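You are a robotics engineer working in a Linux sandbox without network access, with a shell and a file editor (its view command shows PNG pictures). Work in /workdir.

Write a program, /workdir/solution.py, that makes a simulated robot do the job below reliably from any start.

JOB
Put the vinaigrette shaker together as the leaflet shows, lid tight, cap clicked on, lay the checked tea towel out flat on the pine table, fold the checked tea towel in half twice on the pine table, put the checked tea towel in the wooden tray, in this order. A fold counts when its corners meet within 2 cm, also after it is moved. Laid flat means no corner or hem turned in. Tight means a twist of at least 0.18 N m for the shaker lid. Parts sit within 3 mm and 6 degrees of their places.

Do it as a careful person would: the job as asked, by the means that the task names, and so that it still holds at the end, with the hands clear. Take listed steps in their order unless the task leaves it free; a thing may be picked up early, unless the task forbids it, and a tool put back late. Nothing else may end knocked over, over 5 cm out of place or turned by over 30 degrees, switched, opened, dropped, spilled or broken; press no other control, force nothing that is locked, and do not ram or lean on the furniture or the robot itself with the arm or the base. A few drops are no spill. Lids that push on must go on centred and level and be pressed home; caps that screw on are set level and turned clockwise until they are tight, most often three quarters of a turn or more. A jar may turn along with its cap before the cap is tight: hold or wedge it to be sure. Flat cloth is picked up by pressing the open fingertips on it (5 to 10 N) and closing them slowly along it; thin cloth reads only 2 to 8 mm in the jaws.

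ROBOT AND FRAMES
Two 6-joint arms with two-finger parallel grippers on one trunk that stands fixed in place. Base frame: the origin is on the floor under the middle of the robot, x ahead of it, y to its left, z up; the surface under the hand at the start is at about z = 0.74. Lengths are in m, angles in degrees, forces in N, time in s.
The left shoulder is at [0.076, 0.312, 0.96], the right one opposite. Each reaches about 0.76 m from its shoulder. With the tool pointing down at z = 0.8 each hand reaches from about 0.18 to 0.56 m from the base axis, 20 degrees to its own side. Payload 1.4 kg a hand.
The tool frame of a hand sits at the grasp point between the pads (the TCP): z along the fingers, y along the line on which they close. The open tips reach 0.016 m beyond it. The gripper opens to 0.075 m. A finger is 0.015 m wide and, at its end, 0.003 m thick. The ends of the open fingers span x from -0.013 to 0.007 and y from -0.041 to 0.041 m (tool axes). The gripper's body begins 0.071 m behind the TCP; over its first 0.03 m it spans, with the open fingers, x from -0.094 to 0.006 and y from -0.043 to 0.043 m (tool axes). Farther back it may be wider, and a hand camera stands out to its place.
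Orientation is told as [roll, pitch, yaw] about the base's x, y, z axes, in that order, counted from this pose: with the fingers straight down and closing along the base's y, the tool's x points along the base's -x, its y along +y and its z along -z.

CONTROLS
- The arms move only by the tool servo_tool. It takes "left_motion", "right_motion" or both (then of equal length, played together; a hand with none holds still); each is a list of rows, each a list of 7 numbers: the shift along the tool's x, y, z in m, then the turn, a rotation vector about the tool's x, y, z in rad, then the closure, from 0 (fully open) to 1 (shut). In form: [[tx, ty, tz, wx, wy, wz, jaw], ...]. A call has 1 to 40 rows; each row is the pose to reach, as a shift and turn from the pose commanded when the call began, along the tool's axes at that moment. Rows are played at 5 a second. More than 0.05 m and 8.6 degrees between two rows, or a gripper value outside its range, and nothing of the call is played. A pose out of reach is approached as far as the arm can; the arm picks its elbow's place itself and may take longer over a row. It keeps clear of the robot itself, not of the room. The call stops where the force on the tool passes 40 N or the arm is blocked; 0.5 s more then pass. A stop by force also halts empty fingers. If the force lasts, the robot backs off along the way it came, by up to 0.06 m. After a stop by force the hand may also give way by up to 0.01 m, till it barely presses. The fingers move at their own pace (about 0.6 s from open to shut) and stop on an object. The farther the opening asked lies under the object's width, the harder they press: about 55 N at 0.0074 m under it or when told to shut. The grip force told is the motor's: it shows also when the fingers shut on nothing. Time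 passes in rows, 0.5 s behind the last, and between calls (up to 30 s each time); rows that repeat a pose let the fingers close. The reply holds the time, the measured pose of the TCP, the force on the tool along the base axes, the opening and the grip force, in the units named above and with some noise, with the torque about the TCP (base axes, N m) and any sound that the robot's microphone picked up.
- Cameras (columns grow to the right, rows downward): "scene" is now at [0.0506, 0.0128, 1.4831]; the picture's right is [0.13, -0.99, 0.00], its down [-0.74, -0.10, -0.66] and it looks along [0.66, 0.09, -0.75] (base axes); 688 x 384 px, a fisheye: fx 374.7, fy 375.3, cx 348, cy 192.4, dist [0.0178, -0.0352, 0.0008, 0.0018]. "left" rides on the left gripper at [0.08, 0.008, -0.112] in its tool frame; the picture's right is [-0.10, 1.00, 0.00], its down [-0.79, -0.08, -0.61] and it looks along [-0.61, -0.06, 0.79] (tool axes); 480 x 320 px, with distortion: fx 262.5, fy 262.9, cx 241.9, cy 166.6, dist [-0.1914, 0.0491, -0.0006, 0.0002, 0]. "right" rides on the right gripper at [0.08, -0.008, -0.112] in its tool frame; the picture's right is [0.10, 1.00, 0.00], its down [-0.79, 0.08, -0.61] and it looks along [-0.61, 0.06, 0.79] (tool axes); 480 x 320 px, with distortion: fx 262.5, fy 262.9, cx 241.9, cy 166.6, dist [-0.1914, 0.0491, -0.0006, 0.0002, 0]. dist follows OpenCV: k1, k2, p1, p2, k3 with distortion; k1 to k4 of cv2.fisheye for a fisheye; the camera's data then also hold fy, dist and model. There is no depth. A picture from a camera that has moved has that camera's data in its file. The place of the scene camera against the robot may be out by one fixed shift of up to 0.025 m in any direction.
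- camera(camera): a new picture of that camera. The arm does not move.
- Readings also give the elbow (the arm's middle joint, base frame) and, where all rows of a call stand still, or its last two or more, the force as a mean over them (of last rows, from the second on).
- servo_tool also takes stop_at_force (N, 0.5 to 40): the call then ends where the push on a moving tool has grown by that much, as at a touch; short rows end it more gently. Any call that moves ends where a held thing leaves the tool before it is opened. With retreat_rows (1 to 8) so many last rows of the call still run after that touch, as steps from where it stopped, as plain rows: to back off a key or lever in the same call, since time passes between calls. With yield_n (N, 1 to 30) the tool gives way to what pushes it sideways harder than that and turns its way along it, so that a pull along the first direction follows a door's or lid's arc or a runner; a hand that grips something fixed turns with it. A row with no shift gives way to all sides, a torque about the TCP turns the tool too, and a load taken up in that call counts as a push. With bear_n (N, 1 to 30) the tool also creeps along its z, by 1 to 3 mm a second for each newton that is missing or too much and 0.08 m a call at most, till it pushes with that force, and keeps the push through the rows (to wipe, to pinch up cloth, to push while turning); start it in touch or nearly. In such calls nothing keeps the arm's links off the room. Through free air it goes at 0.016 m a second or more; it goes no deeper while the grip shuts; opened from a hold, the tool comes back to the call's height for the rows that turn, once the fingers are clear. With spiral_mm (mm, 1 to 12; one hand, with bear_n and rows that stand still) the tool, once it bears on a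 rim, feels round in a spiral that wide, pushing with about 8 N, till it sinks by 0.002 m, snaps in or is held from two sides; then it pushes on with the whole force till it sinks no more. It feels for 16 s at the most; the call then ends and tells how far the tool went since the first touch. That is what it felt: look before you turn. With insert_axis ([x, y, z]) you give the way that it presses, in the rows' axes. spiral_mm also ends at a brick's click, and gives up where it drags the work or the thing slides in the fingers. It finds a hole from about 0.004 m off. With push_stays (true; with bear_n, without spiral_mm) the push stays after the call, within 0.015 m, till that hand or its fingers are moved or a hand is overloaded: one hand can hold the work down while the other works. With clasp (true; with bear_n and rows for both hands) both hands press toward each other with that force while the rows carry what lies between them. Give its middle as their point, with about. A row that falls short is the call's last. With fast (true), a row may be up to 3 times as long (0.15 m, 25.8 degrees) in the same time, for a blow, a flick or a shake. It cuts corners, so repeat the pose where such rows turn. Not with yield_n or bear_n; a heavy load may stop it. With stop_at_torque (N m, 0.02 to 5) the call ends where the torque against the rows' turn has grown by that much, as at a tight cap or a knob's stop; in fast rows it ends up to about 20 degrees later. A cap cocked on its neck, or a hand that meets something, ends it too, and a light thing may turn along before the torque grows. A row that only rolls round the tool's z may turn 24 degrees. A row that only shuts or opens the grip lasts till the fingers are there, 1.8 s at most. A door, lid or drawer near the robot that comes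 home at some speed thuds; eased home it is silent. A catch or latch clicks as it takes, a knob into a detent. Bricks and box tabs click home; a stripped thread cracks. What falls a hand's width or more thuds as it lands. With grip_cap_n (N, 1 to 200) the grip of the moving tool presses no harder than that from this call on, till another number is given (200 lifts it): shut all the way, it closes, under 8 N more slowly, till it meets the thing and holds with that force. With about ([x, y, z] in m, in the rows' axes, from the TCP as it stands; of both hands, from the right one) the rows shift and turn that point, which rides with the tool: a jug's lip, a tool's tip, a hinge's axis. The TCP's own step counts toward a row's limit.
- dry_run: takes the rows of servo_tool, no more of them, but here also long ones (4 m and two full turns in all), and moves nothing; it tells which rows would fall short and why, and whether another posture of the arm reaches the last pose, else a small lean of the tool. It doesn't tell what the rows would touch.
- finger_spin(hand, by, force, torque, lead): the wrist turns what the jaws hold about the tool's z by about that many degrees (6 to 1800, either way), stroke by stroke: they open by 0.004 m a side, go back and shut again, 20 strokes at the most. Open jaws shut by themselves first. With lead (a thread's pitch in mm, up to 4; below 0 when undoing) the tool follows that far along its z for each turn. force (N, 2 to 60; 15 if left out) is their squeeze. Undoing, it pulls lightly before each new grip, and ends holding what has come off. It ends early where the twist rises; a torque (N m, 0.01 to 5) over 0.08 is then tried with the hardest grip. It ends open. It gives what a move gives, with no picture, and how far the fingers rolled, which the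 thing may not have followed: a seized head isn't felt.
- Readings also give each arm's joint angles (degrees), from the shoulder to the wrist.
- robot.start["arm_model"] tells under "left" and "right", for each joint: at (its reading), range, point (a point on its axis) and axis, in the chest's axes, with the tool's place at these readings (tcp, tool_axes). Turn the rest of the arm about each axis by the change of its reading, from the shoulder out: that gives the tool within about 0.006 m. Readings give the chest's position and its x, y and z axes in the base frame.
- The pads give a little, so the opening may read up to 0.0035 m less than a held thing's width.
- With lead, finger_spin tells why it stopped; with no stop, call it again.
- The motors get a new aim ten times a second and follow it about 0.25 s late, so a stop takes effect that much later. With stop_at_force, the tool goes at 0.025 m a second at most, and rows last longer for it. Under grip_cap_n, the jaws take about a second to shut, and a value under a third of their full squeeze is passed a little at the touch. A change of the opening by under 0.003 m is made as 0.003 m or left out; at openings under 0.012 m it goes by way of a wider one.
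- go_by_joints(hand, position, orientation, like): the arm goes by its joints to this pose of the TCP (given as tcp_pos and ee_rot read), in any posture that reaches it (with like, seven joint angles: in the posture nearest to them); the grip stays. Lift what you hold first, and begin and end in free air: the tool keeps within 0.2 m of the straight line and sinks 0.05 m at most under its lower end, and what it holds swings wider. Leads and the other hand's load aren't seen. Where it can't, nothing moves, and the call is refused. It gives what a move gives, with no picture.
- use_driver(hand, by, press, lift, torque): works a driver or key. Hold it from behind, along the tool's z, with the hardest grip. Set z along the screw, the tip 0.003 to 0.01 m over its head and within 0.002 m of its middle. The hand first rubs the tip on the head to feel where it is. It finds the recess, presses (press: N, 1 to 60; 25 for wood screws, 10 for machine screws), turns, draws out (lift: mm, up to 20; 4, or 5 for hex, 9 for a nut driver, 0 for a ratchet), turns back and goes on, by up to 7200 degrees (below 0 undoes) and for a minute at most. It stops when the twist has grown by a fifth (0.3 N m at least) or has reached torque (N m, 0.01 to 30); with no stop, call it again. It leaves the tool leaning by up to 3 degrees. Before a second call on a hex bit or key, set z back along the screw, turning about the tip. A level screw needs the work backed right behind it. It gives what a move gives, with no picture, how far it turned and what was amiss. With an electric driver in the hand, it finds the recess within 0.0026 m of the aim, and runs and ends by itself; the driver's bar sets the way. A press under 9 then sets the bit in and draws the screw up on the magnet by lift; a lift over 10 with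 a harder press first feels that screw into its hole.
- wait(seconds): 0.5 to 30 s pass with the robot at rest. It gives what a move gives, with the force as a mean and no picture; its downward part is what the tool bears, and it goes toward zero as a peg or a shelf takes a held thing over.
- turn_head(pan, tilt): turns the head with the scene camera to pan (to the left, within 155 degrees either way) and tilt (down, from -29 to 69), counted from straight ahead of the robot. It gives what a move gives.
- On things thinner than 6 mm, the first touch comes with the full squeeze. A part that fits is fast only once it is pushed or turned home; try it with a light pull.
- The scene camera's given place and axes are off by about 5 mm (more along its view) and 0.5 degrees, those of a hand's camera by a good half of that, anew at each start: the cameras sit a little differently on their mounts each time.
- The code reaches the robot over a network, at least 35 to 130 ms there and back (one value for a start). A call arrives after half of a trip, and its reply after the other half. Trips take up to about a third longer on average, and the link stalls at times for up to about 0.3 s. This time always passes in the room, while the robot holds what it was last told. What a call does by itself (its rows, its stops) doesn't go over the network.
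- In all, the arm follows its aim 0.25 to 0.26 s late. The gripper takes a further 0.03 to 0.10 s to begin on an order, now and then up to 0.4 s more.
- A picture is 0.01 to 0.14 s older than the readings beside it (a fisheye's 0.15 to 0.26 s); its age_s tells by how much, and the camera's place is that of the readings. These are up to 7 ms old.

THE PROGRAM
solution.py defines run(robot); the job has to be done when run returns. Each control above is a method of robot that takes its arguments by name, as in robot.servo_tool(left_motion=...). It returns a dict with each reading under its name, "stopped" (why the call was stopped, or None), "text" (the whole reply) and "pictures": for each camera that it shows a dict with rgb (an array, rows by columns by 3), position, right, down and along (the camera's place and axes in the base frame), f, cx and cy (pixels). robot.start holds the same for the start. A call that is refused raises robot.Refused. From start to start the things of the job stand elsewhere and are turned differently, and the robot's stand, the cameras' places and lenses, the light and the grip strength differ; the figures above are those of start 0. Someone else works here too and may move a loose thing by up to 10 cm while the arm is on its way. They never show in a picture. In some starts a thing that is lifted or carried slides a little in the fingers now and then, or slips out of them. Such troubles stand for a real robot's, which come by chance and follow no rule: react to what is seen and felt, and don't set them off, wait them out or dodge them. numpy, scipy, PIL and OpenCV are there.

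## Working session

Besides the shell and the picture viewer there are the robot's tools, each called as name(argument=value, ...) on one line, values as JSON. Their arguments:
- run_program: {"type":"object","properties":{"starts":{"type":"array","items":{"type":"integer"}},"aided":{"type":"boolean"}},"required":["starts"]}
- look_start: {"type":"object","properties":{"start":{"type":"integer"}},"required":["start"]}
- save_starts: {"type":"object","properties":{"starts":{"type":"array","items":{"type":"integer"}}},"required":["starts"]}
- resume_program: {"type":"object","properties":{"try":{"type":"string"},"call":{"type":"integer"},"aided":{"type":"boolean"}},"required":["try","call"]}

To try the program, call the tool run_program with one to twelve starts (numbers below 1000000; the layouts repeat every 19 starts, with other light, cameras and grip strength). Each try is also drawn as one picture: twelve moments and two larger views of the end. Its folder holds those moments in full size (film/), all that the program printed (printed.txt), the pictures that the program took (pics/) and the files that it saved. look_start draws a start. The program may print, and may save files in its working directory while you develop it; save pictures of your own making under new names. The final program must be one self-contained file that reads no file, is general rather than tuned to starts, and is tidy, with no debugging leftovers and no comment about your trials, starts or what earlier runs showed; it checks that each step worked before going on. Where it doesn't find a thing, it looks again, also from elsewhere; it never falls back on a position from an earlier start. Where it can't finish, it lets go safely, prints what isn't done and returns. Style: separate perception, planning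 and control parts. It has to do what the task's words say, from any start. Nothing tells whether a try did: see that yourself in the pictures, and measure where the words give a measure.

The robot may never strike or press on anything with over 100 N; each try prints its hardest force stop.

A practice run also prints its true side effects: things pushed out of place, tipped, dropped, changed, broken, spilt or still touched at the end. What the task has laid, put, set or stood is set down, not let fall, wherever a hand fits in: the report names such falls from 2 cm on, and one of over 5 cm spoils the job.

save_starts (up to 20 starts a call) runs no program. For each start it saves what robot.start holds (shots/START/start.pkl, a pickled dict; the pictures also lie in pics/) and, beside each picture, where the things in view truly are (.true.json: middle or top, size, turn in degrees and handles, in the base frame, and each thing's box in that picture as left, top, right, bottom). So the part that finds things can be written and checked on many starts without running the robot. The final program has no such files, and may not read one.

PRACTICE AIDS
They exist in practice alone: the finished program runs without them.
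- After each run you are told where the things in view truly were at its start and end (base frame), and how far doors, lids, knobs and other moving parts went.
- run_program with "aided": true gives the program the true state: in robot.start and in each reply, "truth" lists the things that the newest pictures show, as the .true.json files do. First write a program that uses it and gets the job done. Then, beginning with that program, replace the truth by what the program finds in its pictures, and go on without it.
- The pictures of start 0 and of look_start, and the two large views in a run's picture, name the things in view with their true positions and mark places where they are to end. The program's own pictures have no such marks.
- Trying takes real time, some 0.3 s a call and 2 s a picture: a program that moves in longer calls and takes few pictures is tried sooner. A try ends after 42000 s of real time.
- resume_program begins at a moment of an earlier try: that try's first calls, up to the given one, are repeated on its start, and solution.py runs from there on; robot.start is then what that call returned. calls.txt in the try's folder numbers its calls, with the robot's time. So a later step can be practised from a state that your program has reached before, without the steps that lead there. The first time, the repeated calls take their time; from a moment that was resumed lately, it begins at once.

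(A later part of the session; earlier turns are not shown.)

```bash
cd /workdir/dev; cat src/40_control.py src/50_job.py src/70_run.py src/64_stow.py
```

```text
# ======================================================================================
# Control
# ======================================================================================

class Arm:
    """One arm: its calibration, its last reading, and the aim that its servo holds."""

    def __init__(self, name, start):
        self.name = name
        self.side = 1 if name == "left" else -1
        self.chain = Chain(self.side)
        self.errors = np.zeros(9)
        self.read(start)
        self.rated_mount = self.chain.forward(self.q).inverse().then(camera_pose(start["pictures"][name]))
        self.mount = self.rated_mount
        self.aim, self.goal = self.q.copy(), self.q.copy()
        self.course = np.zeros(6)
        self.trim = np.zeros((2, 6))
        self.unsure = np.ones(6, bool)
        self.gap = self.opening
        self.load = np.zeros(3)

    def read(self, reply):
        axes = Rotation.from_euler("xyz", reply[self.name + "_ee_rot"], degrees=True).as_matrix()
        self.q = self.chain.inverse(Pose(vec(reply[self.name + "_tcp_pos"]), axes @ FINGERS_DOWN))
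        self.force = vec(reply.get(self.name + "_mean force", reply[self.name + "_force"]))
        self.torque = vec(reply[self.name + "_torque"])
        self.opening = reply[self.name + "_opening"]

    @property
    def pose(self):
        return self.chain.true_pose(self.q, self.errors)

    @property
    def target(self):
        """The pose that the arm was last sent to."""
        return self.chain.true_pose(self.goal, self.errors)

    def joints_for(self, pose):
        return self.chain.reading_for(pose, self.errors)

    def margin(self, pose):
        return self.chain.margin(self.joints_for(pose))

    def outward(self, point):
        """The bearing of a point from this arm's base."""
        return bearing(point - self.chain.base)

    def lead(self, q, course):
        """What the aim has to be ahead by for joints that move the way of `course`."""
        trim = np.where(course > 0, self.trim[0], self.trim[1])
        return course * self.chain.play(q) + abs(course) * trim

    def learn(self, run_in):
        """After a move through free air, takes in how far the joints really trailed."""
        moved = (run_in * self.course > 0.5) & (abs(self.course) > 0.99)
        miss = np.where(moved, self.aim - self.q - self.lead(self.q, self.course), 0)
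        astray = self.unsure | (abs(miss) > 1)
        self.aim = self.aim - np.where(astray, miss, 0)
        for row, way in enumerate((self.course > 0, self.course < 0)):
            self.trim[row] = np.clip(self.trim[row] + np.where(way & ~astray, 0.7 * miss, 0), -1, 1)
        self.unsure &= ~moved

    def check_aim(self):
        """Long moves magnify small errors. Where the joints trail by more than friction explains, the aim is set right."""
        aim = self.q + self.lead(self.q, self.course) + self.chain.deflection(self.q, self.load)
        if abs(self.aim - aim).max() > 3 and norm(self.force + self.load) < 5:
            trace("aim", self.name, (self.aim - aim).round(1))  #DBG
            self.aim = aim
            self.unsure[:] = True

    def lose_aim(self):
        """The robot has set a new aim by itself: it is guessed from the force on the tool."""
        self.aim = self.q + self.chain.deflection(self.q, -self.force * (norm(self.force) > 4))
        self.goal = self.q.copy()
        self.course, self.load = np.zeros(6), np.zeros(3)
        self.unsure[:] = True


@dataclass
class Step:
    """One row for one arm: joint angles, the opening, and the force that the tool pushes with."""
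    q: np.ndarray
    gap: float
    push: np.ndarray


class Rig:
    """Moves the arms to true poses and takes pictures with true camera poses."""

    ROW_SHIFT, ROW_TURN = 0.048, 8.3
    PATIENCE = 1700

    def __init__(self, robot):
        self.robot = robot
        self.left, self.right = self.arms = Arm("left", robot.start), Arm("right", robot.start)
        self.scene_error = np.zeros(6)
        self.sounds, self.time = [], 0.0
        RIG[0] = self  #DBG

    def other(self, arm):
        return self.left if arm is self.right else self.right

    def call(self, name, **arguments):
        try:
            reply = getattr(self.robot, name)(**arguments)
        except self.robot.Refused as refusal:
            raise Trouble(f"a call was refused: {refusal}") from refusal
        self.time = reply["time"]
        for arm in self.arms:
            arm.read(reply)
        self.sounds += [line for line in reply["text"].splitlines() if line.startswith("heard")]
        return reply

    def has_time(self, seconds=0):
        return self.time + seconds < self.PATIENCE

    def look(self, arm=None):
        """A picture by this arm's camera, or by the scene camera."""
        name = arm.name if arm else "scene"
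        picture = self.robot.camera(camera=name)["pictures"][name]
        if arm is None:
            return View(picture, corrected(camera_pose(picture), self.scene_error))
        arm.q = arm.chain.inverse(camera_pose(picture).then(arm.rated_mount.inverse()))
        return View(picture, arm.pose.then(arm.mount), arm.q, arm.pose)

    def play(self, tracks, hold=2, free=True, **options):
        """Plays tracks of equal length, {arm: [Step]}. Tells whether a stop asked for in `options` came."""
        rows = {arm: self._rows(arm, steps + steps[-1:] * hold) for arm, steps in tracks.items()}
        rows = self._refined(rows)
        count = len(next(iter(rows.values()))) - 1
        for first in range(0, count, 40):
            batch = {arm: track[first:first + 41] for arm, track in rows.items()}
            motions = {arm.name + "_motion": self._relative(arm, track) for arm, track in batch.items()}
            for arm, track in batch.items():
                arm.aim, arm.course, step = track[-1]
                arm.goal, arm.gap, arm.load = step.q, step.gap, step.push
            if self._servo(list(batch), motions, options):
                return True
            for arm, track in batch.items():
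                if free:
                    arm.check_aim()
                if "bear_n" in options:
                    arm.lose_aim()
                elif free and hold and first + 40 >= count and not arm.load.any() and norm(arm.force) < 4:
                    arm.learn(arm.goal - track[max(len(track) - hold - 5, 0)][2].q)
        return False

    def _servo(self, arms, motions, options):
        reply = self.call("servo_tool", **motions, **options)
        stopped = reply["stopped"]
        if stopped or "out of reach" in reply["text"]:
            for arm in arms:
                arm.lose_aim()
        if max(map(float, re.findall(r"short by ([\d.]+) m", reply["text"])), default=0) > 0.012:
            raise Trouble("the arm fell short of its way")
        if stopped and "left the tool" in stopped:
            raise Dropped(stopped)
        if stopped and not {"stop_at_force", "stop_at_torque"} & set(options):
            raise Trouble(f"the arm was stopped: {stopped}")
        return bool(stopped)

    @staticmethod
    def _rows(arm, steps):
        """The aims that make the soft, sticky joints pass through the steps."""
        rows, course, last = [(arm.aim, arm.course, Step(arm.goal, arm.gap, arm.load))], arm.course, arm.goal
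        for step in steps:
            course = np.clip(course + (step.q - last) / 0.06, -1, 1)
            last = step.q
            aim = step.q + arm.lead(step.q, course) + arm.chain.deflection(step.q, step.push)
            rows.append((np.clip(aim, Chain.LOW + 0.5, Chain.HIGH - 0.5), course, step))
        return rows

    def _refined(self, rows):
        """Splits rows that are longer than the servo takes."""
        parts = 1
        for arm, track in rows.items():
            poses = [arm.chain.forward(row[0]) for row in track]
            sizes = [max(norm(b.p - a.p) / self.ROW_SHIFT, norm(rotvec_of(a.R.T @ b.R)) / self.ROW_TURN)
                     for a, b in zip(poses, poses[1:])]
            parts = np.maximum(parts, np.ceil(sizes)).astype(int)
        return {arm: track[:1] + [(a[0] + (b[0] - a[0]) * k / n, b[1], b[2])
                                  for a, b, n in zip(track, track[1:], parts) for k in range(1, n + 1)]
                for arm, track in rows.items()}

    def _relative(self, arm, track):
        origin = arm.chain.forward(track[0][0]).inverse()
        rows = []
        for aim, _, step in track[1:]:
            pose = origin.then(arm.chain.forward(aim))
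            closure = min(max(1 - step.gap / WIDEST, 0), 1)
            rows.append(vec(pose.p, np.radians(rotvec_of(pose.R)), closure).tolist())
        return rows

    def follow(self, routes, pace=0.03, gap=None, push=None, least=1, **options):
        """Takes the arms together along {arm: [Pose]}, by their joints from pose to pose."""
        knots = {}
        for arm, poses in routes.items():
            usable = {0: arm.goal, **{k: q for k, q in enumerate(map(arm.joints_for, poses), 1) if arm.chain.margin(q) >= 0}}
            if len(poses) not in usable:
                raise Trouble(f"a pose is out of the {arm.name} arm's reach")
            knots[arm] = np.array([np.interp(range(len(poses) + 1), list(usable), column) for column in zip(*usable.values())]).T
        lengths = np.max([[self._length(arm, a, b, pace) for a, b in zip(q, q[1:])]
                          for arm, q in knots.items()], axis=0)
        marks = np.r_[0, np.cumsum(lengths + 1e-6)]
        count = max(least, math.ceil(marks[-1]) + (marks[-1] > 2))
        shares = np.arange(1, count + 1) / count
        places = marks[-1] * (shares - 0.06 * np.sin(2 * np.pi * shares))
        tracks = {}
        for arm, q in knots.items():
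            joints = np.array([np.interp(places, marks, column) for column in q.T]).T
            end_gap = arm.gap if gap is None else gap
            end_push = np.zeros(3) if push is None else push[arm]
            tracks[arm] = [Step(row, arm.gap + (end_gap - arm.gap) * share, arm.load + (end_push - arm.load) * share)
                           for row, share in zip(joints, shares)]
        return self.play(tracks, **options)

    @staticmethod
    def _length(arm, a, b, pace):
        """The number of rows that the way between two postures takes."""
        poses = [arm.chain.forward(a + (b - a) * share) for share in (0, 0.5, 1)]
        return sum(max(norm(v.p - u.p) / pace, norm(rotvec_of(u.R.T @ v.R)) / 5.8) for u, v in zip(poses, poses[1:]))

    def straight(self, goals, **options):
        """Takes the tools together in straight lines to {arm: Pose}."""
        count = max(math.ceil(max(norm(pose.p - arm.target.p) / 0.02, norm(rotvec_of(arm.target.R.T @ pose.R)) / 8))
                    for arm, pose in goals.items()) or 1
        return self.follow({arm: [arm.target.toward(pose, k / count) for k in range(1, count + 1)]
                            for arm, pose in goals.items()}, **options)

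    def settle(self, goals, within=0.001, tries=6, way=-UP):
        """Works off what friction has left between the tools and {arm: Pose}, across `way`.

        Tiny moves stick and slip, so the joints back off and ease in again, from the side that
        suits a further move along `way`.
        """
        for attempt in range(tries + 1):
            tracks = {}
            for arm, pose in goals.items():
                wanted, error = arm.joints_for(pose), pose.p - arm.pose.p
                if norm(error - 0.7 * way * (error @ way)) > within * (1 + attempt / 8) or abs(wanted - arm.q).max() > 1:
                    run_in = wanted - arm.joints_for(pose.shifted(-0.008 * way))
                    run_in = np.where(run_in < -0.1, -1, 1) * np.clip(abs(run_in), 0.8, 2)
                    tracks[arm] = [Step(wanted - run_in * share, arm.gap, np.zeros(3))
                                   for share in (1.0, 1.1, 1.1, 1.1, 1.03, 0.55, 0.22, 0.07, 0)]
            trace("settle", [round(1000 * norm((pose.p - arm.pose.p)[:2]), 1) for arm, pose in goals.items()], level=2)  #DBG
            if not tracks or attempt == tries:
                break
            self.play(tracks)

    def nudge(self, goals):
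        """Moves the aims of pressing tools a little, by just as much as takes their targets to {arm: Pose}."""
        motions = {}
        for arm, pose in goals.items():
            change = arm.joints_for(pose) - arm.goal
            track = [(arm.aim + change * share, arm.course, Step(arm.goal, arm.gap, arm.load)) for share in (0, 1, 1, 1, 1)]
            arm.aim, arm.goal = arm.aim + change, arm.goal + change
            motions[arm.name + "_motion"] = self._relative(arm, track)
        self._servo(list(goals), motions, {})

    def grip(self, arms, gap, rows=1, hold=2, **options):
        """Sets the opening while the arms keep their aims."""
        motions = {}
        for arm in arms:
            gaps = np.linspace(arm.gap, gap, rows + 1)[1:].tolist() + [gap] * hold
            motions[arm.name + "_motion"] = [[0.0] * 6 + [min(max(1 - g / WIDEST, 0), 1)] for g in gaps]
            arm.gap = gap
        self._servo(arms, motions, options)

    def relax(self, *arms):
        """Stops pushing, where the tools are."""
        self.follow({arm: [arm.pose] for arm in arms}, least=3, free=False)

    def travel(self, arm, pose, height=OVERHEAD, **options):
        """Goes up, over everything at this height, and down to a pose; short ways stay as low as their ends."""
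        if norm((pose.p - arm.target.p)[:2]) < 0.02:
            height = max(pose.p[2], arm.target.p[2])
        if arm.target.p[2] < height - 0.02:
            top = overhead(arm, arm.target, height)
            self.straight({arm: top}, hold=0)
        self.follow({arm: [overhead(arm, pose, height), pose]}, **options)


# ======================================================================================
# The job
# ======================================================================================

SETBACKS = Trouble, ArithmeticError, AttributeError, LookupError, TypeError, ValueError


def report(trouble):
    print(f"Setback: {trouble}.")
    trace("TROUBLE", round(RIG[0].time), str(trouble)[:50], [f.name for f in traceback.extract_tb(trouble.__traceback__)[2:5]], level=0); isinstance(trouble, Trouble) or trace(traceback.format_exc())  #DBG


def park(rig, *arms):
    rig.follow({arm: [parking(arm)] for arm in arms or rig.arms}, pace=0.04, gap=WIDEST)


def withdraw(rig):
    """Opens the hands, takes them up and parks them, from wherever a trouble has left them."""
    for arm in sorted(rig.arms, key=lambda arm: -arm.pose.p[2]):
        for _ in range(3):
            with contextlib.suppress(Trouble):
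                if norm(arm.pose.p - parking(arm).p) > 0.03 or arm.gap < WIDEST:
                    rig.grip([arm], WIDEST)
                    rig.travel(arm, parking(arm))
                break


def calibrate(rig):
    """Calibrates arms and cameras. Returns the table's layout and the views of the board."""
    park(rig)
    rig.call("turn_head", pan=0, tilt=58)
    overview = rig.look()
    board, tray = find_board(overview), find_tray(overview)
    if board is None or tray is None:
        raise Trouble("the board or the tray is not to be seen")
    fit = Calibration(rig.arms, board, tray)
    fit.add(None, overview, fit.BOARD, fit.TRAY)
    tours = {rig.right: [(pose, fit.TRAY) for pose in tray_viewpoints(rig.right, tray)], rig.left: []}
    for arm, tour in tours.items():
        for pose, slab in tour + [(pose, fit.BOARD) for pose in board_viewpoints(arm, board)]:
            rig.follow({arm: [pose]}, hold=3)
            fit.add(arm, rig.look(arm), slab)
        park(rig, arm)
    fit.solve((40, 25, 12, 6), [fit.BOARD])
    fit.solve((16, 10, 6, 3, 3), [fit.BOARD, fit.TRAY])
    trace("calibrated", fit.x.round(1), [fit.support(arm) for arm in (None, *rig.arms)])  #DBG
    keep("fit", rig.arms, board, tray)  #DBG
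    rig.scene_error = fit.scene_error(fit.x)
    for arm in rig.arms:
        arm.errors, arm.mount = fit.errors(arm, fit.x), fit.mount(arm, fit.x)
    for shot in fit.shots:
        shot.view.pose = fit.camera(shot.arm, shot.view, fit.x)
    layout = Layout(overview, fit.slab(fit.BOARD, fit.x), fit.slab(fit.TRAY, fit.x))
    return layout, [shot.view for shot in fit.shots if fit.BOARD in shot.cues]


def repeated(rig, step, recover, tries):
    """Does a step, and after a setback recovers and begins it again."""
    while tries and rig.has_time(-700):
        try:
            return step()
        except SETBACKS as trouble:
            report(trouble)
            recover()
            tries -= 1
    raise GaveUp("a step keeps failing")


def stages(rig):
    """Does the job, and yields the name of each stage as it is begun."""
    yield STAGES[0]
    layout, views = repeated(rig, lambda: calibrate(rig), lambda: withdraw(rig), 3)
    shaker = ShakerJob(rig, layout, views)
    PARTS[0] = shaker.parts  #DBG
    for step in shaker.steps():
        checkpoint(step.__name__, rig, (layout, shaker.parts))  #DBG
        repeated(rig, step, shaker.free_hands, 6)
    withdraw(rig)
    rig.look(); trace("shaker", round(rig.time), truths("lid", "cap"), level=0)  #DBG
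    spreader, first, second, stower = (kind(rig, layout, shaker.parts.values()) for kind in (Spreader, FirstFold, SecondFold, Stower))
    for attempt in itertools.count():
        yield STAGES[1]
        sheet = spreader.spread(anew=attempt > 0)
        trace("flat", round(rig.time), terse(mm(C()[:, 2] - TABLE), *sides()[1:8:2]), level=0)  #DBG
        with contextlib.suppress(*SETBACKS):
            yield STAGES[2]
            sheet = second.persist(second.fold, first.persist(first.fold, sheet, OPEN), HALVED)
            yield STAGES[3]
            stower.persist(stower.stow, sheet, QUARTERED)
            break
    yield STAGES[4]
    repeated(rig, stower.restore_board, stower.free_hands, 2)


STAGES = ("put the shaker together", "lay the towel out flat", "fold the towel twice", "put the towel in the tray",
          "see that the board is in its place")


def run(robot):
    rig, stage = Rig(robot), STAGES[0]
    try:
        for stage in stages(rig):
            print(f"Next: {stage}.")
    except GaveUp as reason:
        print(f"Stopped, as {reason}. Not done: {'; '.join(STAGES[STAGES.index(stage):])}.")
    else:
        print("The job is done.")
    finally:
        withdraw(rig)


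class Stower(ClothHandler):
    """Moves the folded towel into the tray without letting it hang. The sheet's axis runs from its corners to its crease."""

    ROOM, NEAREST, BITE, LIFT = 0.12, 0.295, 0.02, 0.05

    def slide(self, start, goal, thickness=0.0):
        """Presses on a flat thing and slides it from one Slab to another."""
        arm, poses = plan_slide(self.rig.arms, start, goal, thickness, self.room)
        self.rig.follow({arm: [overhead(arm, poses[0]), poses[0].raised(0.025)]}, gap=0.008)
        self.press({arm: poses[0]}, 8)
        for first in (1, 3, 5):
            push = arm.load + UP * np.clip(0.6 * (arm.force[2] - 7), -3, 3)
            self.rig.follow({arm: [pose.raised(0.004) for pose in poses[first:first + 2]]}, pace=0.012, push={arm: push}, free=False)
            trace("slid", arm.force, mm(arm.pose.p - arm.target.p)); spy("sliding"); trace("sl", fold_truth(start.yaw + wrap(goal.yaw - start.yaw) * (first + 1) / 6))  #DBG
        self.rig.relax(arm)
        self.release(arm, gap=0.008)
        park(self.rig, arm)

    def square_up(self, sheet):
        """Brings the towel to lie beside the tray, with its crease toward it. It is turned on a wide arc, so that it is never pushed."""
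        self.layout.follow_tray(self.rig.look())
        tray = self.layout.tray
        x, y, _ = tray.at(0, TRAY_SIZE[1] / 2 + self.ROOM + sheet.half(0))
        place = Slab(vec(max(x, self.NEAREST), y), tray.yaw - 90, QUARTERED)
        for leeway in (1, 1, 1, 1.3, 1.6, 2):
            now = Slab(sheet.at(0, 0)[:2], sheet.yaw, QUARTERED)
            trace("square", mm(now.centre - place.centre), round(place.yaw - now.yaw), fold_truth(sheet.yaw))  #DBG
            if max(abs(place.yaw - now.yaw) / 9, norm(place.centre - now.centre) / 0.022) < leeway:
                return sheet
            self.slide(now, replace(place, centre=vec(self.NEAREST, y)) if abs(place.yaw - now.yaw) > 55 else place)
            sheet = self.measure(0.25 * now.yaw + 0.75 * place.yaw)
        raise Trouble("the folded towel does not slide into place")

    def take_crease(self, sheet):
        """Slides a finger under the middle of the crease and shuts the hand. Tells whether it holds all four layers."""
        right, inward, edge = self.rig.right, -heading(sheet.yaw), sheet.at(sheet.size[0] / 2, 0)
        way = rotation(UP * 25) @ inward
        start = scooping(edge - way * 0.025 + inward * 0.01, sheet.yaw + 90, 0.04)
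        self.rig.travel(right, start.raised(0.04), hold=0)
        sag = self.press_on({right: start}, 0.04, 4.5, 0.005)[right]
        spy("edge", right)  #DBG
        for step, push in ((0, 0.8 * way - 2 * UP), (0.03, 1.5 * (way - UP))):
            self.rig.straight({right: right.pose.shifted(way * step)}, pace=0.005, least=2, push={right: push}, free=False, stop_at_force=15)
        spy("under", right); trace("under", mm((right.pose.p - start.p) @ inward - 0.013), fold_truth(sheet.yaw), mm(C().mean(0)))  #DBG
        self.rig.straight({right: right.pose.raised(0.003)}, least=2, free=False)
        self.work_jaws({right: right.target.shifted(-right.target.R[:, 1] * 0.01)}, 0, rows=4)
        self.grips[right] = Grip(station_of(right), sheet.yaw + 180, sag)
        spy("shut", right); trace("shut", right.opening, fold_truth(sheet.yaw), level=0)  #DBG
        return right.opening > 0.002

    def leave_crease(self):
        right = self.rig.right
        self.grips.clear()
        self.work_jaws({right: right.target}, 0.022, rows=4)
        self.rig.straight({right: right.target.backed(0.035)}, pace=0.006, hold=0)
        self.release(right, gap=0.022)
        park(self.rig, right)

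    def draw_in(self):
        """Draws the towel low over the tray's wall."""
        right, tray, wall = self.rig.right, self.layout.tray, TRAY_SIZE[1] / 2
        way = [(wall + self.ROOM - 0.01, 0.028), (wall + 0.07, self.LIFT), (wall, self.LIFT), (0.05, self.LIFT), (0, 0.9 * self.LIFT),
               (self.BITE + 0.02 - wall, 0.03)]
        self.carry({right: [self.grips[right].station(tray.at(0.005, across, TABLE + height), tray.yaw + 90, heading(tray.yaw - 90) * 10)
                            for across, height in way]}, 0.01)

    def stow(self, sheet):
        for _ in range(3):
            sheet = self.square_up(sheet)
            mark(f"turned{ncall()}", self)  #DBG
            if self.take_crease(sheet):
                break
            self.leave_crease()
            sheet = Sheet(self.survey(), sheet.yaw)
        else:
            raise Trouble("the folded towel is not to be taken by its crease")
        self.draw_in()
        self.leave_crease()
        sheet = self.checked(self.layout.tray.yaw - 90, QUARTERED, "the folds have come apart on the way into the tray")
        trace("in tray", mm(self.layout.tray.distance(sheet.cloth.contour).max()), level=0)  #DBG
        if self.layout.tray.distance(sheet.cloth.contour).max() > 0.008:
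            raise Untidy("the towel hangs over the tray's wall")

    def restore_board(self):
        """Slides the board back if the towel has dragged it along."""
        home = self.layout.board
        for _ in range(3):
            board = find_board(self.rig.look())
            turn = board and wrap(home.yaw - board.yaw, 180)
            if board is None or norm(board.centre - home.centre) < 0.035 and abs(turn) < 20:
                return
            self.slide(board, replace(home, yaw=board.yaw + turn), BOARD_HEIGHT)
```

```bash
cd /workdir/dev; cat src/26_cloth.py
```

```text
CLOTH = Grid((0.15, 0.72), (-0.76, 0.5), 0.002)
CLOTH_LEVEL = TABLE + 0.002
CHECK = 0.04
OPEN, HALVED, QUARTERED = (0.361, 0.5), (0.363, 0.249), (0.183, 0.253)


@dataclass
class Corner:
    """A corner of the cloth's outline: its tip, its bisector and the angle between its sides.

    It is `sound` if it lies flat and the stripes run along its sides, so that it is one of the towel's own.
    """
    tip: np.ndarray
    inward: np.ndarray
    angle: float = 180
    sound: bool = False


def contour_of(mask, grid):
    """The outline of a mask, anticlockwise, with a point every millimetre."""
    contours, _ = cv2.findContours(mask.astype(np.uint8), cv2.RETR_EXTERNAL, cv2.CHAIN_APPROX_NONE)
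    if not contours or cv2.contourArea(max(contours, key=len)) * grid.cell ** 2 < 4e-4:
        return np.zeros((0, 2))
    points = ndimage.gaussian_filter1d(grid.place(max(contours, key=len)[:, 0, ::-1]), 1.2, axis=0, mode="wrap")
    points = np.vstack([points, points[:1]])
    marks = np.r_[0, np.cumsum(norm(np.diff(points, axis=0)))]
    points = np.array([np.interp(np.arange(0, marks[-1], 0.001), marks, column) for column in points.T]).T
    return points if cross2(points, np.roll(points, -1, 0)).sum() > 0 else points[::-1]


def line_through(points):
    """A point on the line that fits the points best, and its direction from first to last."""
    way = np.linalg.svd(points - points.mean(0), full_matrices=False)[2][0]
    return points.mean(0), way * np.sign(way @ (points[-1] - points[0]))


def corners_of(contour, reach=35, bluntest=130):
    """The jutting corners of a contour, judged by `reach` millimetres of each side."""
    if len(contour) < 3 * reach:
        return []
    back, ahead = (unit(np.roll(contour, shift, 0) - contour) for shift in (reach, -reach))
    angles = np.degrees(np.arctan2(cross2(ahead, back), (ahead * back).sum(1))) % 360
    corners = []
    for index in np.flatnonzero((angles == ndimage.minimum_filter1d(angles, reach + 1, mode="wrap")) & (angles < bluntest)):
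        (a, u), (b, v) = (line_through(contour.take(index + way * np.arange(6, reach + 1), 0, mode="wrap"))
                          for way in (1, -1))
        tip = a + u * cross2(b - a, v) / max(cross2(u, v), 1e-6)
        if norm(tip - contour[index]) > 0.008:
            tip, u, v = contour[index], ahead[index], back[index]
        corners.append(Corner(vec(tip, TABLE), vec(unit(u + v), 0), angle_between(u, v)))
    return corners


def checks_in(red, mask, grid):
    """The middles of the red squares in which the towel's stripes cross."""
    red = ndimage.gaussian_filter(red, 0.0028 / grid.cell)
    peaks = np.argwhere((red == ndimage.maximum_filter(red, round(0.016 / grid.cell) | 1)) & mask & (red > 0.2))
    peaks = peaks[((peaks > 0) & (peaks < np.array(red.shape) - 1)).all(1)]
    if not len(peaks):
        return np.zeros((0, 2))
    peaks = peaks[red[tuple(peaks.T)] > 0.62 * np.percentile(red[tuple(peaks.T)], 80)]
    middle = red[tuple(peaks.T)]
    sides = np.array([[red[tuple((peaks + way * step).T)] for step in np.eye(2, dtype=int)] for way in (-1, 1)])
    return grid.place(peaks + ((sides[1] - sides[0]) / np.maximum(4 * middle - 2 * sides.sum(0), 1e-6)).T)


class Weave:
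    """A run of checks that belong to one unbroken piece of the cloth, grown from one of them.

    `weft` holds their places on the cloth itself and `points` those on the table.
    """

    def __init__(self, checks, seed, yaw, slack=0.007):
        self.weft, self.points = np.zeros((0, 2)), np.zeros((0, 2))
        if not len(checks):
            return
        tree, self.axes = cKDTree(checks), np.array([heading(yaw)[:2], heading(yaw + 90)[:2]])
        taken = {(0, 0): tree.query(seed[:2])[1]}
        while len(taken) > len(self.points):
            self.weft, self.points = CHECK * np.array(list(taken)), checks[list(taken.values())]
            for cell in sorted({(i + a, j + b) for i, j in taken for a, b in ((1, 0), (-1, 0), (0, 1), (0, -1))} - set(taken)):
                miss, index = tree.query(self.place(CHECK * vec(cell)))
                if miss < slack and index not in taken.values():
                    taken[cell] = index

    def _near(self, spot):
        """The affine map from the cloth to the table that holds about a spot on the cloth."""
        offsets = self.weft - spot
        weights = 1 / (1 + (norm(offsets) / 0.05) ** 4)
        design = np.c_[offsets, np.ones(len(offsets))]
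        stiff = np.diag([1, 1, 0]) * 2e-4 * weights.max()
        return np.linalg.solve(design.T * weights @ design + stiff,
                               design.T * weights @ self.points + stiff[:, :2] @ self.axes)

    def place(self, spot):
        """Where a spot of the cloth lies on the table."""
        return self._near(spot)[2]

    def spot(self, place):
        """Which spot of the cloth lies at a place on the table."""
        spot = self.weft[np.argmin(norm(self.points - place[:2]))]
        for _ in range(2):
            local = self._near(spot)
            spot = spot + np.linalg.solve(local[:2].T, place[:2] - local[2])
        return spot


class Cloth:
    """The towel as one view shows it, taken to lie on the table."""

    def __init__(self, view, layout, grid=CLOTH):
        colours = Colours(view)
        self.grid, self.eye, self.mask = grid, view.pose.p, layout.towel(view, grid)
        self.contour = contour_of(self.mask, grid)
        self.checks = checks_in(view.from_above(colours.red, grid, CLOTH_LEVEL), self.mask, grid)
        shown = view.from_above((~colours.dark).astype(np.float32), grid) > 0.9
        shown[[0, -1]] = shown[:, [0, -1]] = False
        self.shown = grown(shown, -round(0.006 / grid.cell))
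        self.corners = [replace(corner, sound=self._sound(corner)) for corner in corners_of(self.contour) if self.shows(corner.tip[None])[0]]

    def _sound(self, corner):
        near, yaw = self.checks[norm(self.checks - (corner.tip + corner.inward * 0.045)[:2]) < 0.065], bearing(corner.inward) + 45
        return (abs(corner.angle - 92) < 25 and len(Weave(near, corner.tip + corner.inward * 0.035, yaw).points) > 3
                and abs(weave_yaw(near, yaw) - yaw) < 14)

    def run_to(self, corner):
        """The unbroken run of checks that ends at a corner."""
        return Weave(self.checks, corner.tip + corner.inward * 0.035, bearing(corner.inward) + 45)

    def shows(self, points):
        """Which of the points are in the picture and not behind a gripper."""
        return ndimage.map_coordinates(self.shown, self.grid.cells(points).T, order=0)

    def raised(self, point, z):
        """Where that which shows at a point of the table is if it has this height."""
        return point + (self.eye - point) * (z - point[2]) / (self.eye[2] - point[2])

    def corner_near(self, guess, within):
        """The corner that is most like an expected one, or None."""
        return best((norm(corner.tip - guess.tip) + angle_between(corner.inward, guess.inward) / 3000, corner)
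                    for corner in self.corners
                    if norm(corner.tip - guess.tip) < within and angle_between(corner.inward, guess.inward) < 60)

    def edge_offset(self, start, along, outward, span, within=0.02):
        """How far the outline lies outward of an expected edge, over a span of its length; or None."""
        offsets = self.contour - start[:2]
        course = unit(np.roll(self.contour, -5, 0) - np.roll(self.contour, 5, 0))
        on_edge = (abs(offsets @ along[:2] - np.mean(span)) < np.ptp(span) / 2) & (abs(offsets @ outward[:2]) < within)
        on_edge &= (cross2(outward, course) > 0.85) & self.shows(self.contour)
        return np.median(offsets[on_edge] @ outward[:2]) if on_edge.sum() > 8 else None

    def tip_toward(self, way, near=None, within=1.0):
        """The part of the outline that juts out farthest this way, or None."""
        points = self.contour if near is None else self.contour[norm(self.contour - near[:2]) < within]
        if not len(points):
            return None
        tip = vec(points[np.argmax(points @ way[:2])], TABLE)
        cells = self.grid.points(TABLE)[self.mask]
        return Corner(tip, unit(cells[norm(cells - tip) < 0.035].mean(0) - tip))

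    def corner_toward(self, way, near=None, within=1.0):
        """The corner that points this way; failing that the outline's blunt tip; or None."""
        tip = self.tip_toward(way, near, within)
        return tip and (self.corner_near(Corner(tip.tip, -way), 0.03) or tip)

    def top(self):
        """The largest run of checks, which is that of the layer on top."""
        weaves, seeds = [Weave(self.checks[:0], None, 0)], self.checks
        while len(seeds) > 3 and len(weaves) < 9:
            seed = seeds[np.argmin(norm(seeds - seeds.mean(0)))]
            weaves.append(Weave(self.checks, seed, weave_yaw(self.checks[norm(self.checks - seed) < 0.065], 0), 0.005))
            seeds = seeds[cKDTree(weaves[-1].points).query(seeds)[0] > 0]
        return max(weaves, key=lambda weave: len(weave.points))


def weave_yaw(checks, about):
    """The bearing of the stripes that run nearest to the bearing `about`."""
    pairs = cKDTree(checks).query_pairs(1.15 * CHECK, output_type="ndarray")
    steps = (checks[pairs[:, 1]] - checks[pairs[:, 0]]) @ (1, 1j)
    return about + wrap(np.angle((steps ** 4).sum(), deg=True) / 4 - about, 90)


class Sheet:
    """Cloth that lies as a rectangle, open or folded, measured on the weave of its top layer."""

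    def __init__(self, cloth, yaw):
        if len(cloth.checks) < 9:
            raise Trouble("the towel's checks do not show")
        self.cloth, self.yaw = cloth, weave_yaw(cloth.checks, yaw)
        self.weave = Weave(cloth.checks, cloth.checks.mean(0), self.yaw)
        rim = np.array([self.weave.spot(point) for point in cloth.contour[::3]])
        low, high = np.percentile(rim, (4, 96), axis=0)
        shares = (2 * rim - low - high) / (high - low)
        low, high = np.array([[np.median(rim[side * shares[:, axis] >= abs(shares).max(1), axis]) for axis in (0, 1)]
                              for side in (-1, 1)])
        self.middle, self.size = (low + high) / 2, high - low
        self.rim = rim - self.middle

    def at(self, along, across):
        """Where the spot lies that is so far from the middle, along the stripes of `yaw` and to their left."""
        return vec(self.weave.place(self.middle + (along, across)), TABLE)

    def half(self, axis):
        """Half of the sheet's true length along one of its axes."""
        end = np.eye(2)[axis] * self.size / 2
        return norm(self.at(*end) - self.at(*-end)) / 2

    def corner(self, along, across):
        """The corner that lies to these sides, 1 or -1, of the middle."""
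        return Corner(self.at(*self.size / 2 * (along, across)), -heading(self.yaw + bearing((along, across))), 90, True)

    def sides(self):
        """How long the shorter of the two sides along each axis is."""
        tips = np.array([[self.corner(along, across).tip for across in (-1, 1)] for along in (-1, 1)])
        return vec(*(norm(np.diff(tips, axis=axis)).min() for axis in (0, 1)))

    def extents(self):
        """The outline's size along both axes, once at each end. Layers that are shifted or askew change it."""
        extents = np.zeros((2, 2))
        for end, axis in np.ndindex(2, 2):
            inside = self.size[1 - axis] / 2 + (2 * end - 1) * self.rim[:, 1 - axis]
            edges = self.rim[(inside > 0.015) & (inside < 0.06), axis]
            extents[end, axis] = np.median(edges[edges >= edges.mean()]) - np.median(edges[edges <= edges.mean()])
        return extents

    def imbalance(self, cloth, ridge):
        """How much more of a hem lies to the left of a ridge than to its right, by the checks beside it in a close view."""
        inside, aside = rotation(-UP * self.yaw)[:2, :2] @ (cloth.checks - ridge[:2]).T
        phases = np.exp(2j * np.pi * (aside + self.middle[1]) / CHECK)
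        left, right = (phases[(abs(side * aside - 0.057) < 0.023) & (abs(inside) < 0.03)].sum() for side in (1, -1))
        return np.angle(left * right) / (2 * np.pi) * CHECK if left and right else 0.0

    def raggedness(self):
        """How far the outline falls short of the rectangle at most, at a side or at a corner."""
        corners = np.array(list(itertools.product((-0.5, 0.5), repeat=2))) * self.size
        return max(-(abs(self.rim) - self.size / 2).max(1).min(), cKDTree(self.rim).query(corners)[0].max())

    def seen_again(self, spot, cloth):
        """Where a spot, counted from the middle, lies in a closer view of the cloth; None if that view differs."""
        if len(cloth.checks) < 4:
            return None
        misses, matches = cKDTree(cloth.checks).query(self.weave.points)
        anchor = np.argmin(norm(self.weave.points - self.at(*spot)[:2]) + 2 * misses)
        weave = Weave(cloth.checks, cloth.checks[matches[anchor]], self.yaw)
        if len(weave.points) < 4 or misses[anchor] > 0.024:
            return None
        return vec(weave.place(self.middle + spot - self.weave.weft[anchor]), TABLE)


def find_mouth(view, guess, yaw):
    """Where a ruck opens in a hem that runs at the bearing `yaw`, seen from outside the hem; None if it does not open."""
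    along, across = heading(yaw), heading(yaw + 90)
    places, depths = np.arange(-0.028, 0.028, 0.001), np.arange(-0.015, 0.025, 0.0005)
    points = guess + places[:, None, None] * along + depths[:, None] * across
    edge = depths[np.argmax(sample(Colours(view).cloth, view.project(points)) > 0.45, axis=1)]
    hem = np.linspace(np.median(edge[:4]), np.median(edge[-4:]), len(edge))
    notch = np.clip(edge - hem - 0.001, 0, 0.004)
    trace("mouth", mm(edge - hem)[::2], mm(hem.mean()), notch.sum() and mm(np.average(places, weights=notch)))  #DBG
    return guess + along * np.average(places, weights=notch) + across * hem.mean() if notch.sum() > 0.002 else None


def patch(point, reach=0.1):
    return Grid((point[0] - reach, point[0] + reach), (point[1] - reach, point[1] + reach), 0.001)
```

```bash
cd /workdir/dev; cat src/32_cloth_planning.py
```

```text
TIPS = vec(-0.001, 0, 0.016)
USUAL_TOWEL, NEAREST_HEM = (0.35, 0.49), 0.235
PRESS_DEPTH = 0.025


def plan_spread(layout):
    """Where the towel is to lie, with a long hem toward the robot: off the tray, and off the board if it can be."""
    options, paper = [], cKDTree(WORKTOP.points(0)[layout.leaflet][:, :2])
    tray, board = (slab.outline(0.02)[0] for slab in (layout.tray, layout.board))
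    for y, yaw in itertools.product(np.arange(-0.25, 0.1, 0.005), range(-6, 7, 2)):
        spread = Slab(vec(NEAREST_HEM + USUAL_TOWEL[0] / 2, y), yaw, USUAL_TOWEL)
        wants = (3 * (0.03 - spread.distance(tray).min()), 0.025 - spread.distance(board).min(),
                 0.06 - paper.query(spread.outline(0.03)[0])[0].min())
        options.append((np.square(np.maximum(wants, 0)).sum() + (yaw / 300) ** 2 + (y / 30) ** 2, spread))
    return best(options)


def room_beyond(layout, spread):
    """How far from the middle of its place, away from the robot, the towel may hang without touching the leaflet."""
    paper = (WORKTOP.points(0)[layout.leaflet][:, :2] - spread.centre) @ spread.axes.T
    ahead = paper[abs(paper[:, 1]) < spread.size[1] / 2 + 0.02, 0]
    return min(ahead.min(initial=1.0) - 0.015, 0.615 - spread.centre[0])


def lane(layout):
    """Between which values of y the pine is bare, from the tray to the board."""
    return layout.tray.corners()[:, 1].max(), layout.board.corners()[:, 1].min()


def tips_at(point, axes):
    """The tool's pose in which the fingertips stand on a point."""
    return Pose(point - axes @ TIPS + UP * 0.007 * abs(axes[2, 0]), axes)


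def yaw_of(pose):
    """The yaw that a tool would have if it were swung to point down."""
    return bearing(-(rotation_between(pose.R[:, 2], -UP) @ pose.R[:, 0]))


def lean_of(pose):
    return unit(at_height(pose.R[:, 2], 0)) * angle_between(pose.R[:, 2], -UP)


@dataclass
class Station:
    """Where a hand that carries cloth is to have its fingertips, and its yaw.

    `lean` is the level vector, in degrees, along which it would like to point its fingers.
    """
    point: np.ndarray
    yaw: float
    lean: np.ndarray

    def toward(self, other, share):
        return Station(*(a + (b - a) * share for a, b in zip(vars(self).values(), vars(other).values())))

    @property
    def fingers(self):
        return rotation(np.cross(self.lean, UP)) @ -UP


UPRIGHT = np.zeros(3)


def station_of(arm):
    """The station of an arm's target. The yaw is counted on from the arm's outward bearing."""
    pose, out = arm.target, arm.outward(arm.target.p)
    return Station(pose.to_base(TIPS), out + wrap(yaw_of(pose) - out), lean_of(pose))


@dataclass
class Grip:
    """How a hand took the cloth: its station, the bearing from there into the cloth, and how high the table read."""
    taken: Station
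    inward: float
    sag: float

    def station(self, point, inward, lean=UPRIGHT):
        """The station at a point in which the cloth leaves the fingers as it did, but at the bearing `inward`."""
        turn = wrap(inward - self.inward)
        return Station(point + UP * self.sag, self.taken.yaw + turn, rotation(UP * turn) @ self.taken.lean + lean)


def subdivided(ways):
    """The ways, {arm: [Station]}, from where the arms are and in short steps that they take together."""
    ways = {arm: [station_of(arm)] + way for arm, way in ways.items()}
    counts = np.max([[math.ceil(max(norm(b.point - a.point) / 0.04, abs(b.yaw - a.yaw) / 15, 0.5))
                      for a, b in zip(way, way[1:])] for way in ways.values()], axis=0)
    return {arm: [a.toward(b, k / count) for a, b, count in zip(way, way[1:], counts) for k in range(1, count + 1)]
            for arm, way in ways.items()}


def strain(arms, postures, stations):
    """How much {arm: joint angles} miss {arm: Station} and crowd the robot itself, as residuals."""
    residuals, postures = [], {arm: postures.get(arm, arm.goal) for arm in arms}
    for arm, station in stations.items():
        pose = arm.chain.true_pose(postures[arm], arm.errors)
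        body, wrist = pose.to_base(BODY_CORNERS), pose.to_base(Chain.WRIST) - arm.chain.base
        residuals += [(pose.to_base(TIPS) - station.point) / 0.0002, wrap(yaw_of(pose) - station.yaw) / 2,
                      (pose.R[:, 2] - station.fingers) / 0.4, max(0.06 - wrist @ heading(postures[arm][0]), 0) / 0.004,
                      np.maximum(10 - np.minimum(postures[arm] - Chain.LOW, Chain.HIGH - postures[arm]), 0) / 1.5,
                      np.maximum(0.012 - body_gaps(arm.chain.balls(postures[arm])), 0) / 0.002,
                      np.maximum(0.012 - np.minimum(platform_gaps(body), body[:, 2] - TABLE - TRAY_HEIGHT), 0) / 0.002]
    return vec(*residuals, np.maximum(0.036 - arm_gaps(postures), 0) / 0.004)


def plan_carry(arms, ways):
    """The poses along {arm: [Station]}. The hands lean as far as reach and the room between them call for."""
    tracks, routes, count = subdivided(ways), {arm: [] for arm in ways}, len(ways)
    low, high = np.tile(Chain.LOW + 2, count), np.tile(Chain.HIGH - 2, count)
    joints = np.clip(vec(*(arm.goal for arm in tracks)), low + 0.1, high - 0.1)
    for stations in zip(*tracks.values()):
        stations, last = dict(zip(tracks, stations)), joints
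        joints = least_squares(lambda q: vec(strain(arms, dict(zip(tracks, q.reshape(-1, 6))), stations), (q - last) / 40),
                               last, bounds=(low, high), x_scale=10, ftol=1e-3, max_nfev=25).x
        for (arm, station), q in zip(stations.items(), joints.reshape(-1, 6)):
            routes[arm].append(arm.chain.true_pose(q, arm.errors))
            if norm(routes[arm][-1].to_base(TIPS) - station.point) > 0.03:
                raise Trouble(f"the {arm.name} arm does not reach {np.round(station.point, 2)}")
    return routes


def footing(layout, point, margin=0.008):
    """The point on the table, or on the board where that lies within a margin."""
    return at_height(point, TABLE + BOARD_HEIGHT * (layout.board.distance(point) < margin))


def plan_pinch(arms, arm, point, yaws, room, gap):
    """A pose with both fingertips level on a point, at one of the yaws, a list of (cost, yaw); or None."""
    options, point = [], footing(room.layout, point)
    for (cost, yaw), pitch in itertools.product(yaws, (0, 8, -8, 16, -16, 24, -24, 32, -32, 40, -40)):
        pose = tips_at(point, tool_axes(yaw, pitch))
        cost += abs(pitch) / 24 + (pitch / 24) ** 2 + awkwardness(arm, pose, room, gap, sink=PRESS_DEPTH)
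        if cost < math.inf:
            spare = min(arm_gap(arms, {arm: each}) for each in (pose, pose.raised(0.04)))
            options.append((cost + 8 * max(1 - spare / 0.04, 0) if spare > 0.005 else math.inf, pose))
    return best(options)


def astride(corner, facing=None):
    """The yaws at which the fingers stand on either side of a corner; by choice with the camera
    over the cloth if `facing` is true, and on the other side if it is false."""
    inward = bearing(corner.inward)
    return [(abs(turn) / 12 + 6 * (facing is not None and facing != (side == 180)), inward + side + turn)
            for side in (0, 180) for turn in (0, 15, -15, 30, -30, 45, -45)]


def first_corners(cloth):
    """Where to take a heap, in the order of how likely each place is one of the towel's own corners."""
    if not len(cloth.contour):
        return []
    corners = sorted(cloth.corners, key=lambda corner: (not corner.sound, corner.angle > 105, abs(corner.angle - 90) if corner.sound else -corner.tip[0]))
    tips = [replace(tip, inward=heading(way + 180)) for way in (0, -90, 90, 180) if (tip := cloth.tip_toward(heading(way)))]
    lies_ahead = np.ptp(cloth.contour[:, 0]) > np.ptp(cloth.contour[:, 1])
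    return [corner for corner in corners if corner.sound] + tips[:int(lies_ahead)] + corners + tips


def upper_half(cloth, left, right):
    """Which half lies on top when the towel trails toward the robot, doubled between corners at these two points.

    It is the one whose stripes show in the middle: 1 if its corner lies to the left, -1 to the right, 0 if unsure.
    """
    way = bearing(left - right)
    checks = (cloth.checks - (left + right)[:2] / 2) @ np.array([heading(way)[:2], heading(way + 90)[:2]]).T
    checks = checks[(abs(checks[:, 0]) < 0.13) & (checks[:, 1] < 0.08)]
    pairs = cKDTree(checks).query_pairs(1.3 * CHECK, output_type="ndarray")
    slants = np.angle((checks[pairs[:, 1]] - checks[pairs[:, 0]]) @ (1, 1j), deg=True) % 180
    families = [slants[abs(slants - middle) < 30] for middle in (45, 135)]
    if min(map(len, families)) < 4:
        return 0
    skew = 180 - sum(map(np.median, families))
    trace("upper", skew)  #DBG
    return int(np.sign(skew)) if abs(skew) > 4 else 0


def third_corner(cloth, held, upper):
    """The corner of the upper half when the towel is doubled between two hands at {arm: point}.

    Returns the arm that a short hem joins to it, and the corner; None if it does not show.
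    """
    options = []
    for corner, (arm, other) in itertools.product(cloth.corners, itertools.permutations(held)):
        if arm.side != -upper and 0.38 < norm(corner.tip - held[other]) < 0.49 and 0.18 < norm(corner.tip - held[arm]) < 0.36:
            run = len(cloth.run_to(corner).points)
            trace("third", arm.name, round(corner.angle), corner.sound, run, near_truth(corner.tip, 0.03))  #DBG
            options.append((-run if run >= (4 if upper else 18) else math.inf, (arm, corner)))
    return best(options)


def plan_landing(arms, arm, station, onward, room):
    """The station, leant so that both fingertips stand level on the table and can go on by a shift."""
    pose = plan_pinch(arms, arm, station.point + onward, [(abs(turn) / 8, station.yaw + turn) for turn in (0, 15, -15, 30, -30)], room, 0.05)
    if pose is None:
        return station
    return Station(station.point, station.yaw + wrap(yaw_of(pose) - station.yaw), lean_of(pose))


def plan_setting_down(layout, stations):
    """The ways on which hands at {arm: Station} draw a towel to the middle of the bare pine."""
    middle, points = np.mean(lane(layout)), [station.point for station in stations.values()]
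    half = min(norm(points[0] - points[-1]) / 2, 0.2)
    asides = (half, half) if len(points) > 1 else (-0.08, 0.1)
    return {arm: [replace(station, point=at_height(station.point, max(station.point[2], TABLE + 0.12)))]
            + [Station(vec(x, middle + arm.side * aside, TABLE + height), np.clip(station.yaw, -70, 70), UPRIGHT)
               for x, aside, height in zip((0.34, 0.46), asides, (0.3, 0.08))] for arm, station in stations.items()}


@dataclass
class Ridge:
    """Where a hand gathers a sheet along its edge: at a spot counted from the middle, and `inset` in from there at the
    bearing `inward` from the sheet's axis. The fingers point `pitch` degrees, give or take `leeway`, into the cloth."""
    spot: np.ndarray
    inward: float
    inset: float = 0.012
    pitch: float = 0
    leeway: float = 22


def plan_ridge(arm, point, inward, room, gap, pitch, leeway):
    """A pose that gathers the cloth along a hem, with the fingers pointing about `pitch` into the cloth; or None."""
    poses = [(lean * side, tips_at(footing(room.layout, point), tool_axes(inward + 90 - 90 * side, lean)))
             for side in (1, -1) for lean in range(-42, 43, 3)]
    return best((((lean - pitch) / leeway) ** 2 + 0.5 * awkwardness(arm, pose, room, gap, sink=PRESS_DEPTH), pose) for lean, pose in poses)


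def hovering(arm, pose):
    """The pose over another from which the hand's camera has a good view of what lies about the fingertips' place."""
    averted = max(-pose.R[2, 0], 0)
    swung = pose.turned(rotation(pose.R[:, 1] * 24 * averted), pose.to_base(Chain.WRIST)).shifted(vec(0, 0.04 * averted * arm.side, 0))
    return overhead(arm, swung, pose.p[2] + 0.065)


def any_yaw(arm, point):
    return [(abs(turn) / 45, arm.outward(point) + turn) for turn in range(-90, 91, 15)]


def plan_stroke(arms, arm, corner, room, gap):
    """The poses of fingertips that start on the cloth and turn a raised corner outward and down; or None."""
    for last in (0.012, 0.02):
        end = corner.tip + corner.inward * last
        if pose := plan_pinch(arms, arm, end, any_yaw(arm, end), room, gap):
            arc = (0.06, 0), (0.058, 0.005), (0.046, 0.006), (0.037, 0.014), (0.027, 0.018), (last + 0.005, 0.014), (last, 0.007), (last, 0)
            return [pose.shifted(footing(room.layout, corner.tip + corner.inward * inside, 0.02 if height else 0.008)
                                 - footing(room.layout, end) + UP * height) for inside, height in arc]
    return None


def plan_slide(arms, start, goal, thickness, room):
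    """Slides a flat thing from one Slab to another with shut fingers. Returns the arm and its poses.

    The fingers press on the line along which the table's friction acts, so that the thing turns without being twisted.
    """
    turn, size = wrap(goal.yaw - start.yaw) + 1e-6, vec(start.size)
    shift = (goal.centre - start.centre + 1e-5) @ (1, 1j) / (np.exp(1j * math.radians(turn)) - 1)
    moves = [(shift * (np.exp(1j * math.radians(angle)) - 1), angle) for angle in np.linspace(0, turn, 7)]
    slabs = [Slab(start.centre + (move.real, move.imag), start.yaw + angle, size) for move, angle in moves]
    course = start.axes @ (-shift.imag, shift.real) * math.radians(turn)
    spots = np.array(list(itertools.product(np.linspace(-1, 1, 7), repeat=2))) * (size / 2 - 0.028)
    costs = abs(cross2(spots, unit(course)) - (0.27 * norm(size)) ** 2 * math.radians(turn) / norm(course)) / 0.015 - spots @ unit(course) / 0.04
    arm, options = arms[int(start.centre[1] < 0.15)], []
    for index, pitch, swing in itertools.product(np.argsort(costs)[:16], (0, 14, 28), (0, 40, -40, 80, -80)):
        poses = [tips_at(point, tool_axes(swing + slab.yaw - slabs[3].yaw, pitch, arm.outward(point)))
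                 for slab in slabs for point in [slab.at(*spots[index], TABLE + thickness)]]
        cost = max(awkwardness(arm, pose, room, 0.008, sink=PRESS_DEPTH) for pose in poses[::3])
        options.append((cost + costs[index] + pitch / 14, poses))
    if best(options) is None:
        raise Trouble("there is no way to slide it there")
    return arm, best(options)


def giving_way(arms, holder, other, poses):
    """The pose in which a hand keeps its fingertips where they are and leaves the other arm room for its poses."""
    stations, postures = {holder: station_of(holder)}, [other.joints_for(pose) for pose in poses]
    fit = least_squares(lambda q: vec(*(strain(arms, {holder: q, other: posture}, stations) for posture in postures)),
                        np.clip(holder.goal, Chain.LOW + 2.1, Chain.HIGH - 2.1), bounds=(Chain.LOW + 2, Chain.HIGH - 2),
                        x_scale=10, ftol=1e-3, max_nfev=40)
    return holder.chain.true_pose(fit.x, holder.errors)


def rolled(pose, angle):
    """The pose, tipped about its fingertips so that one finger comes down and the other goes up."""
    return pose.turned(rotation(unit(np.cross(pose.R[:, 1], UP)) * angle), pose.to_base(TIPS))


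def draping(height, tension):
    """How far short of its end a hand is that holds cloth at this height, with the weight of `tension` pulling it back."""
    hanging = math.sqrt(height * height + 2 * height * tension)
    return hanging - tension * math.asinh(hanging / tension)


def laying(drop, run_in, doubt, drag=0.028):
    """The (distance from the end, height) stations of hands that lay out cloth which hangs `drop` below them.

    They glide in over `run_in`, through the heights at which the hem may touch, so that the table draws it out instead
    of turning it under. Then they go `drag` farther than the cloth is long, so that it stays taut.
    """
    glide = [(-run_in, doubt + 0.03), (-run_in, doubt), (-min(drag, 0.1 * run_in), -doubt)]
    stations = [(ahead - drop, drop + height) for ahead, height in glide]
    for height in np.arange(drop - doubt - 0.03, 0.025, -0.025):
        ahead = -drag * math.sqrt(height / drop) - draping(height, 0.4 * (drop - height))
        stations.append((max(ahead, stations[-1][0]), height))
    return stations + [(0, 0.008)]


def scooping(point, yaw, gap):
    """The pose of a right hand that reaches under a hem which runs at the bearing `yaw`, with its lower fingertip on a point.

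    The fingers slant along the hem, which keeps the hand's camera off the robot.
    """
    axes = tool_axes(yaw, 45, yaw + 90) @ rotation(vec(0, 18, 0))
    return Pose(point - axes @ (TIPS - vec(0, gap / 2 + 0.002, 0)), axes)


def folding_over(rise):
    """The (distance from the lower edge, height, slope) stations of an edge that is laid back over cloth that lies.

    The more they `rise`, the longer the upper half gets. They end beyond the lower edge, which draws the upper half taut.
    """
    return [(0.2, 0.165 + rise, 90), (0.107, 0.124 + rise, 72), (0.048, 0.068 + rise / 2, 32), (-0.012, 0.014, 0)]
```

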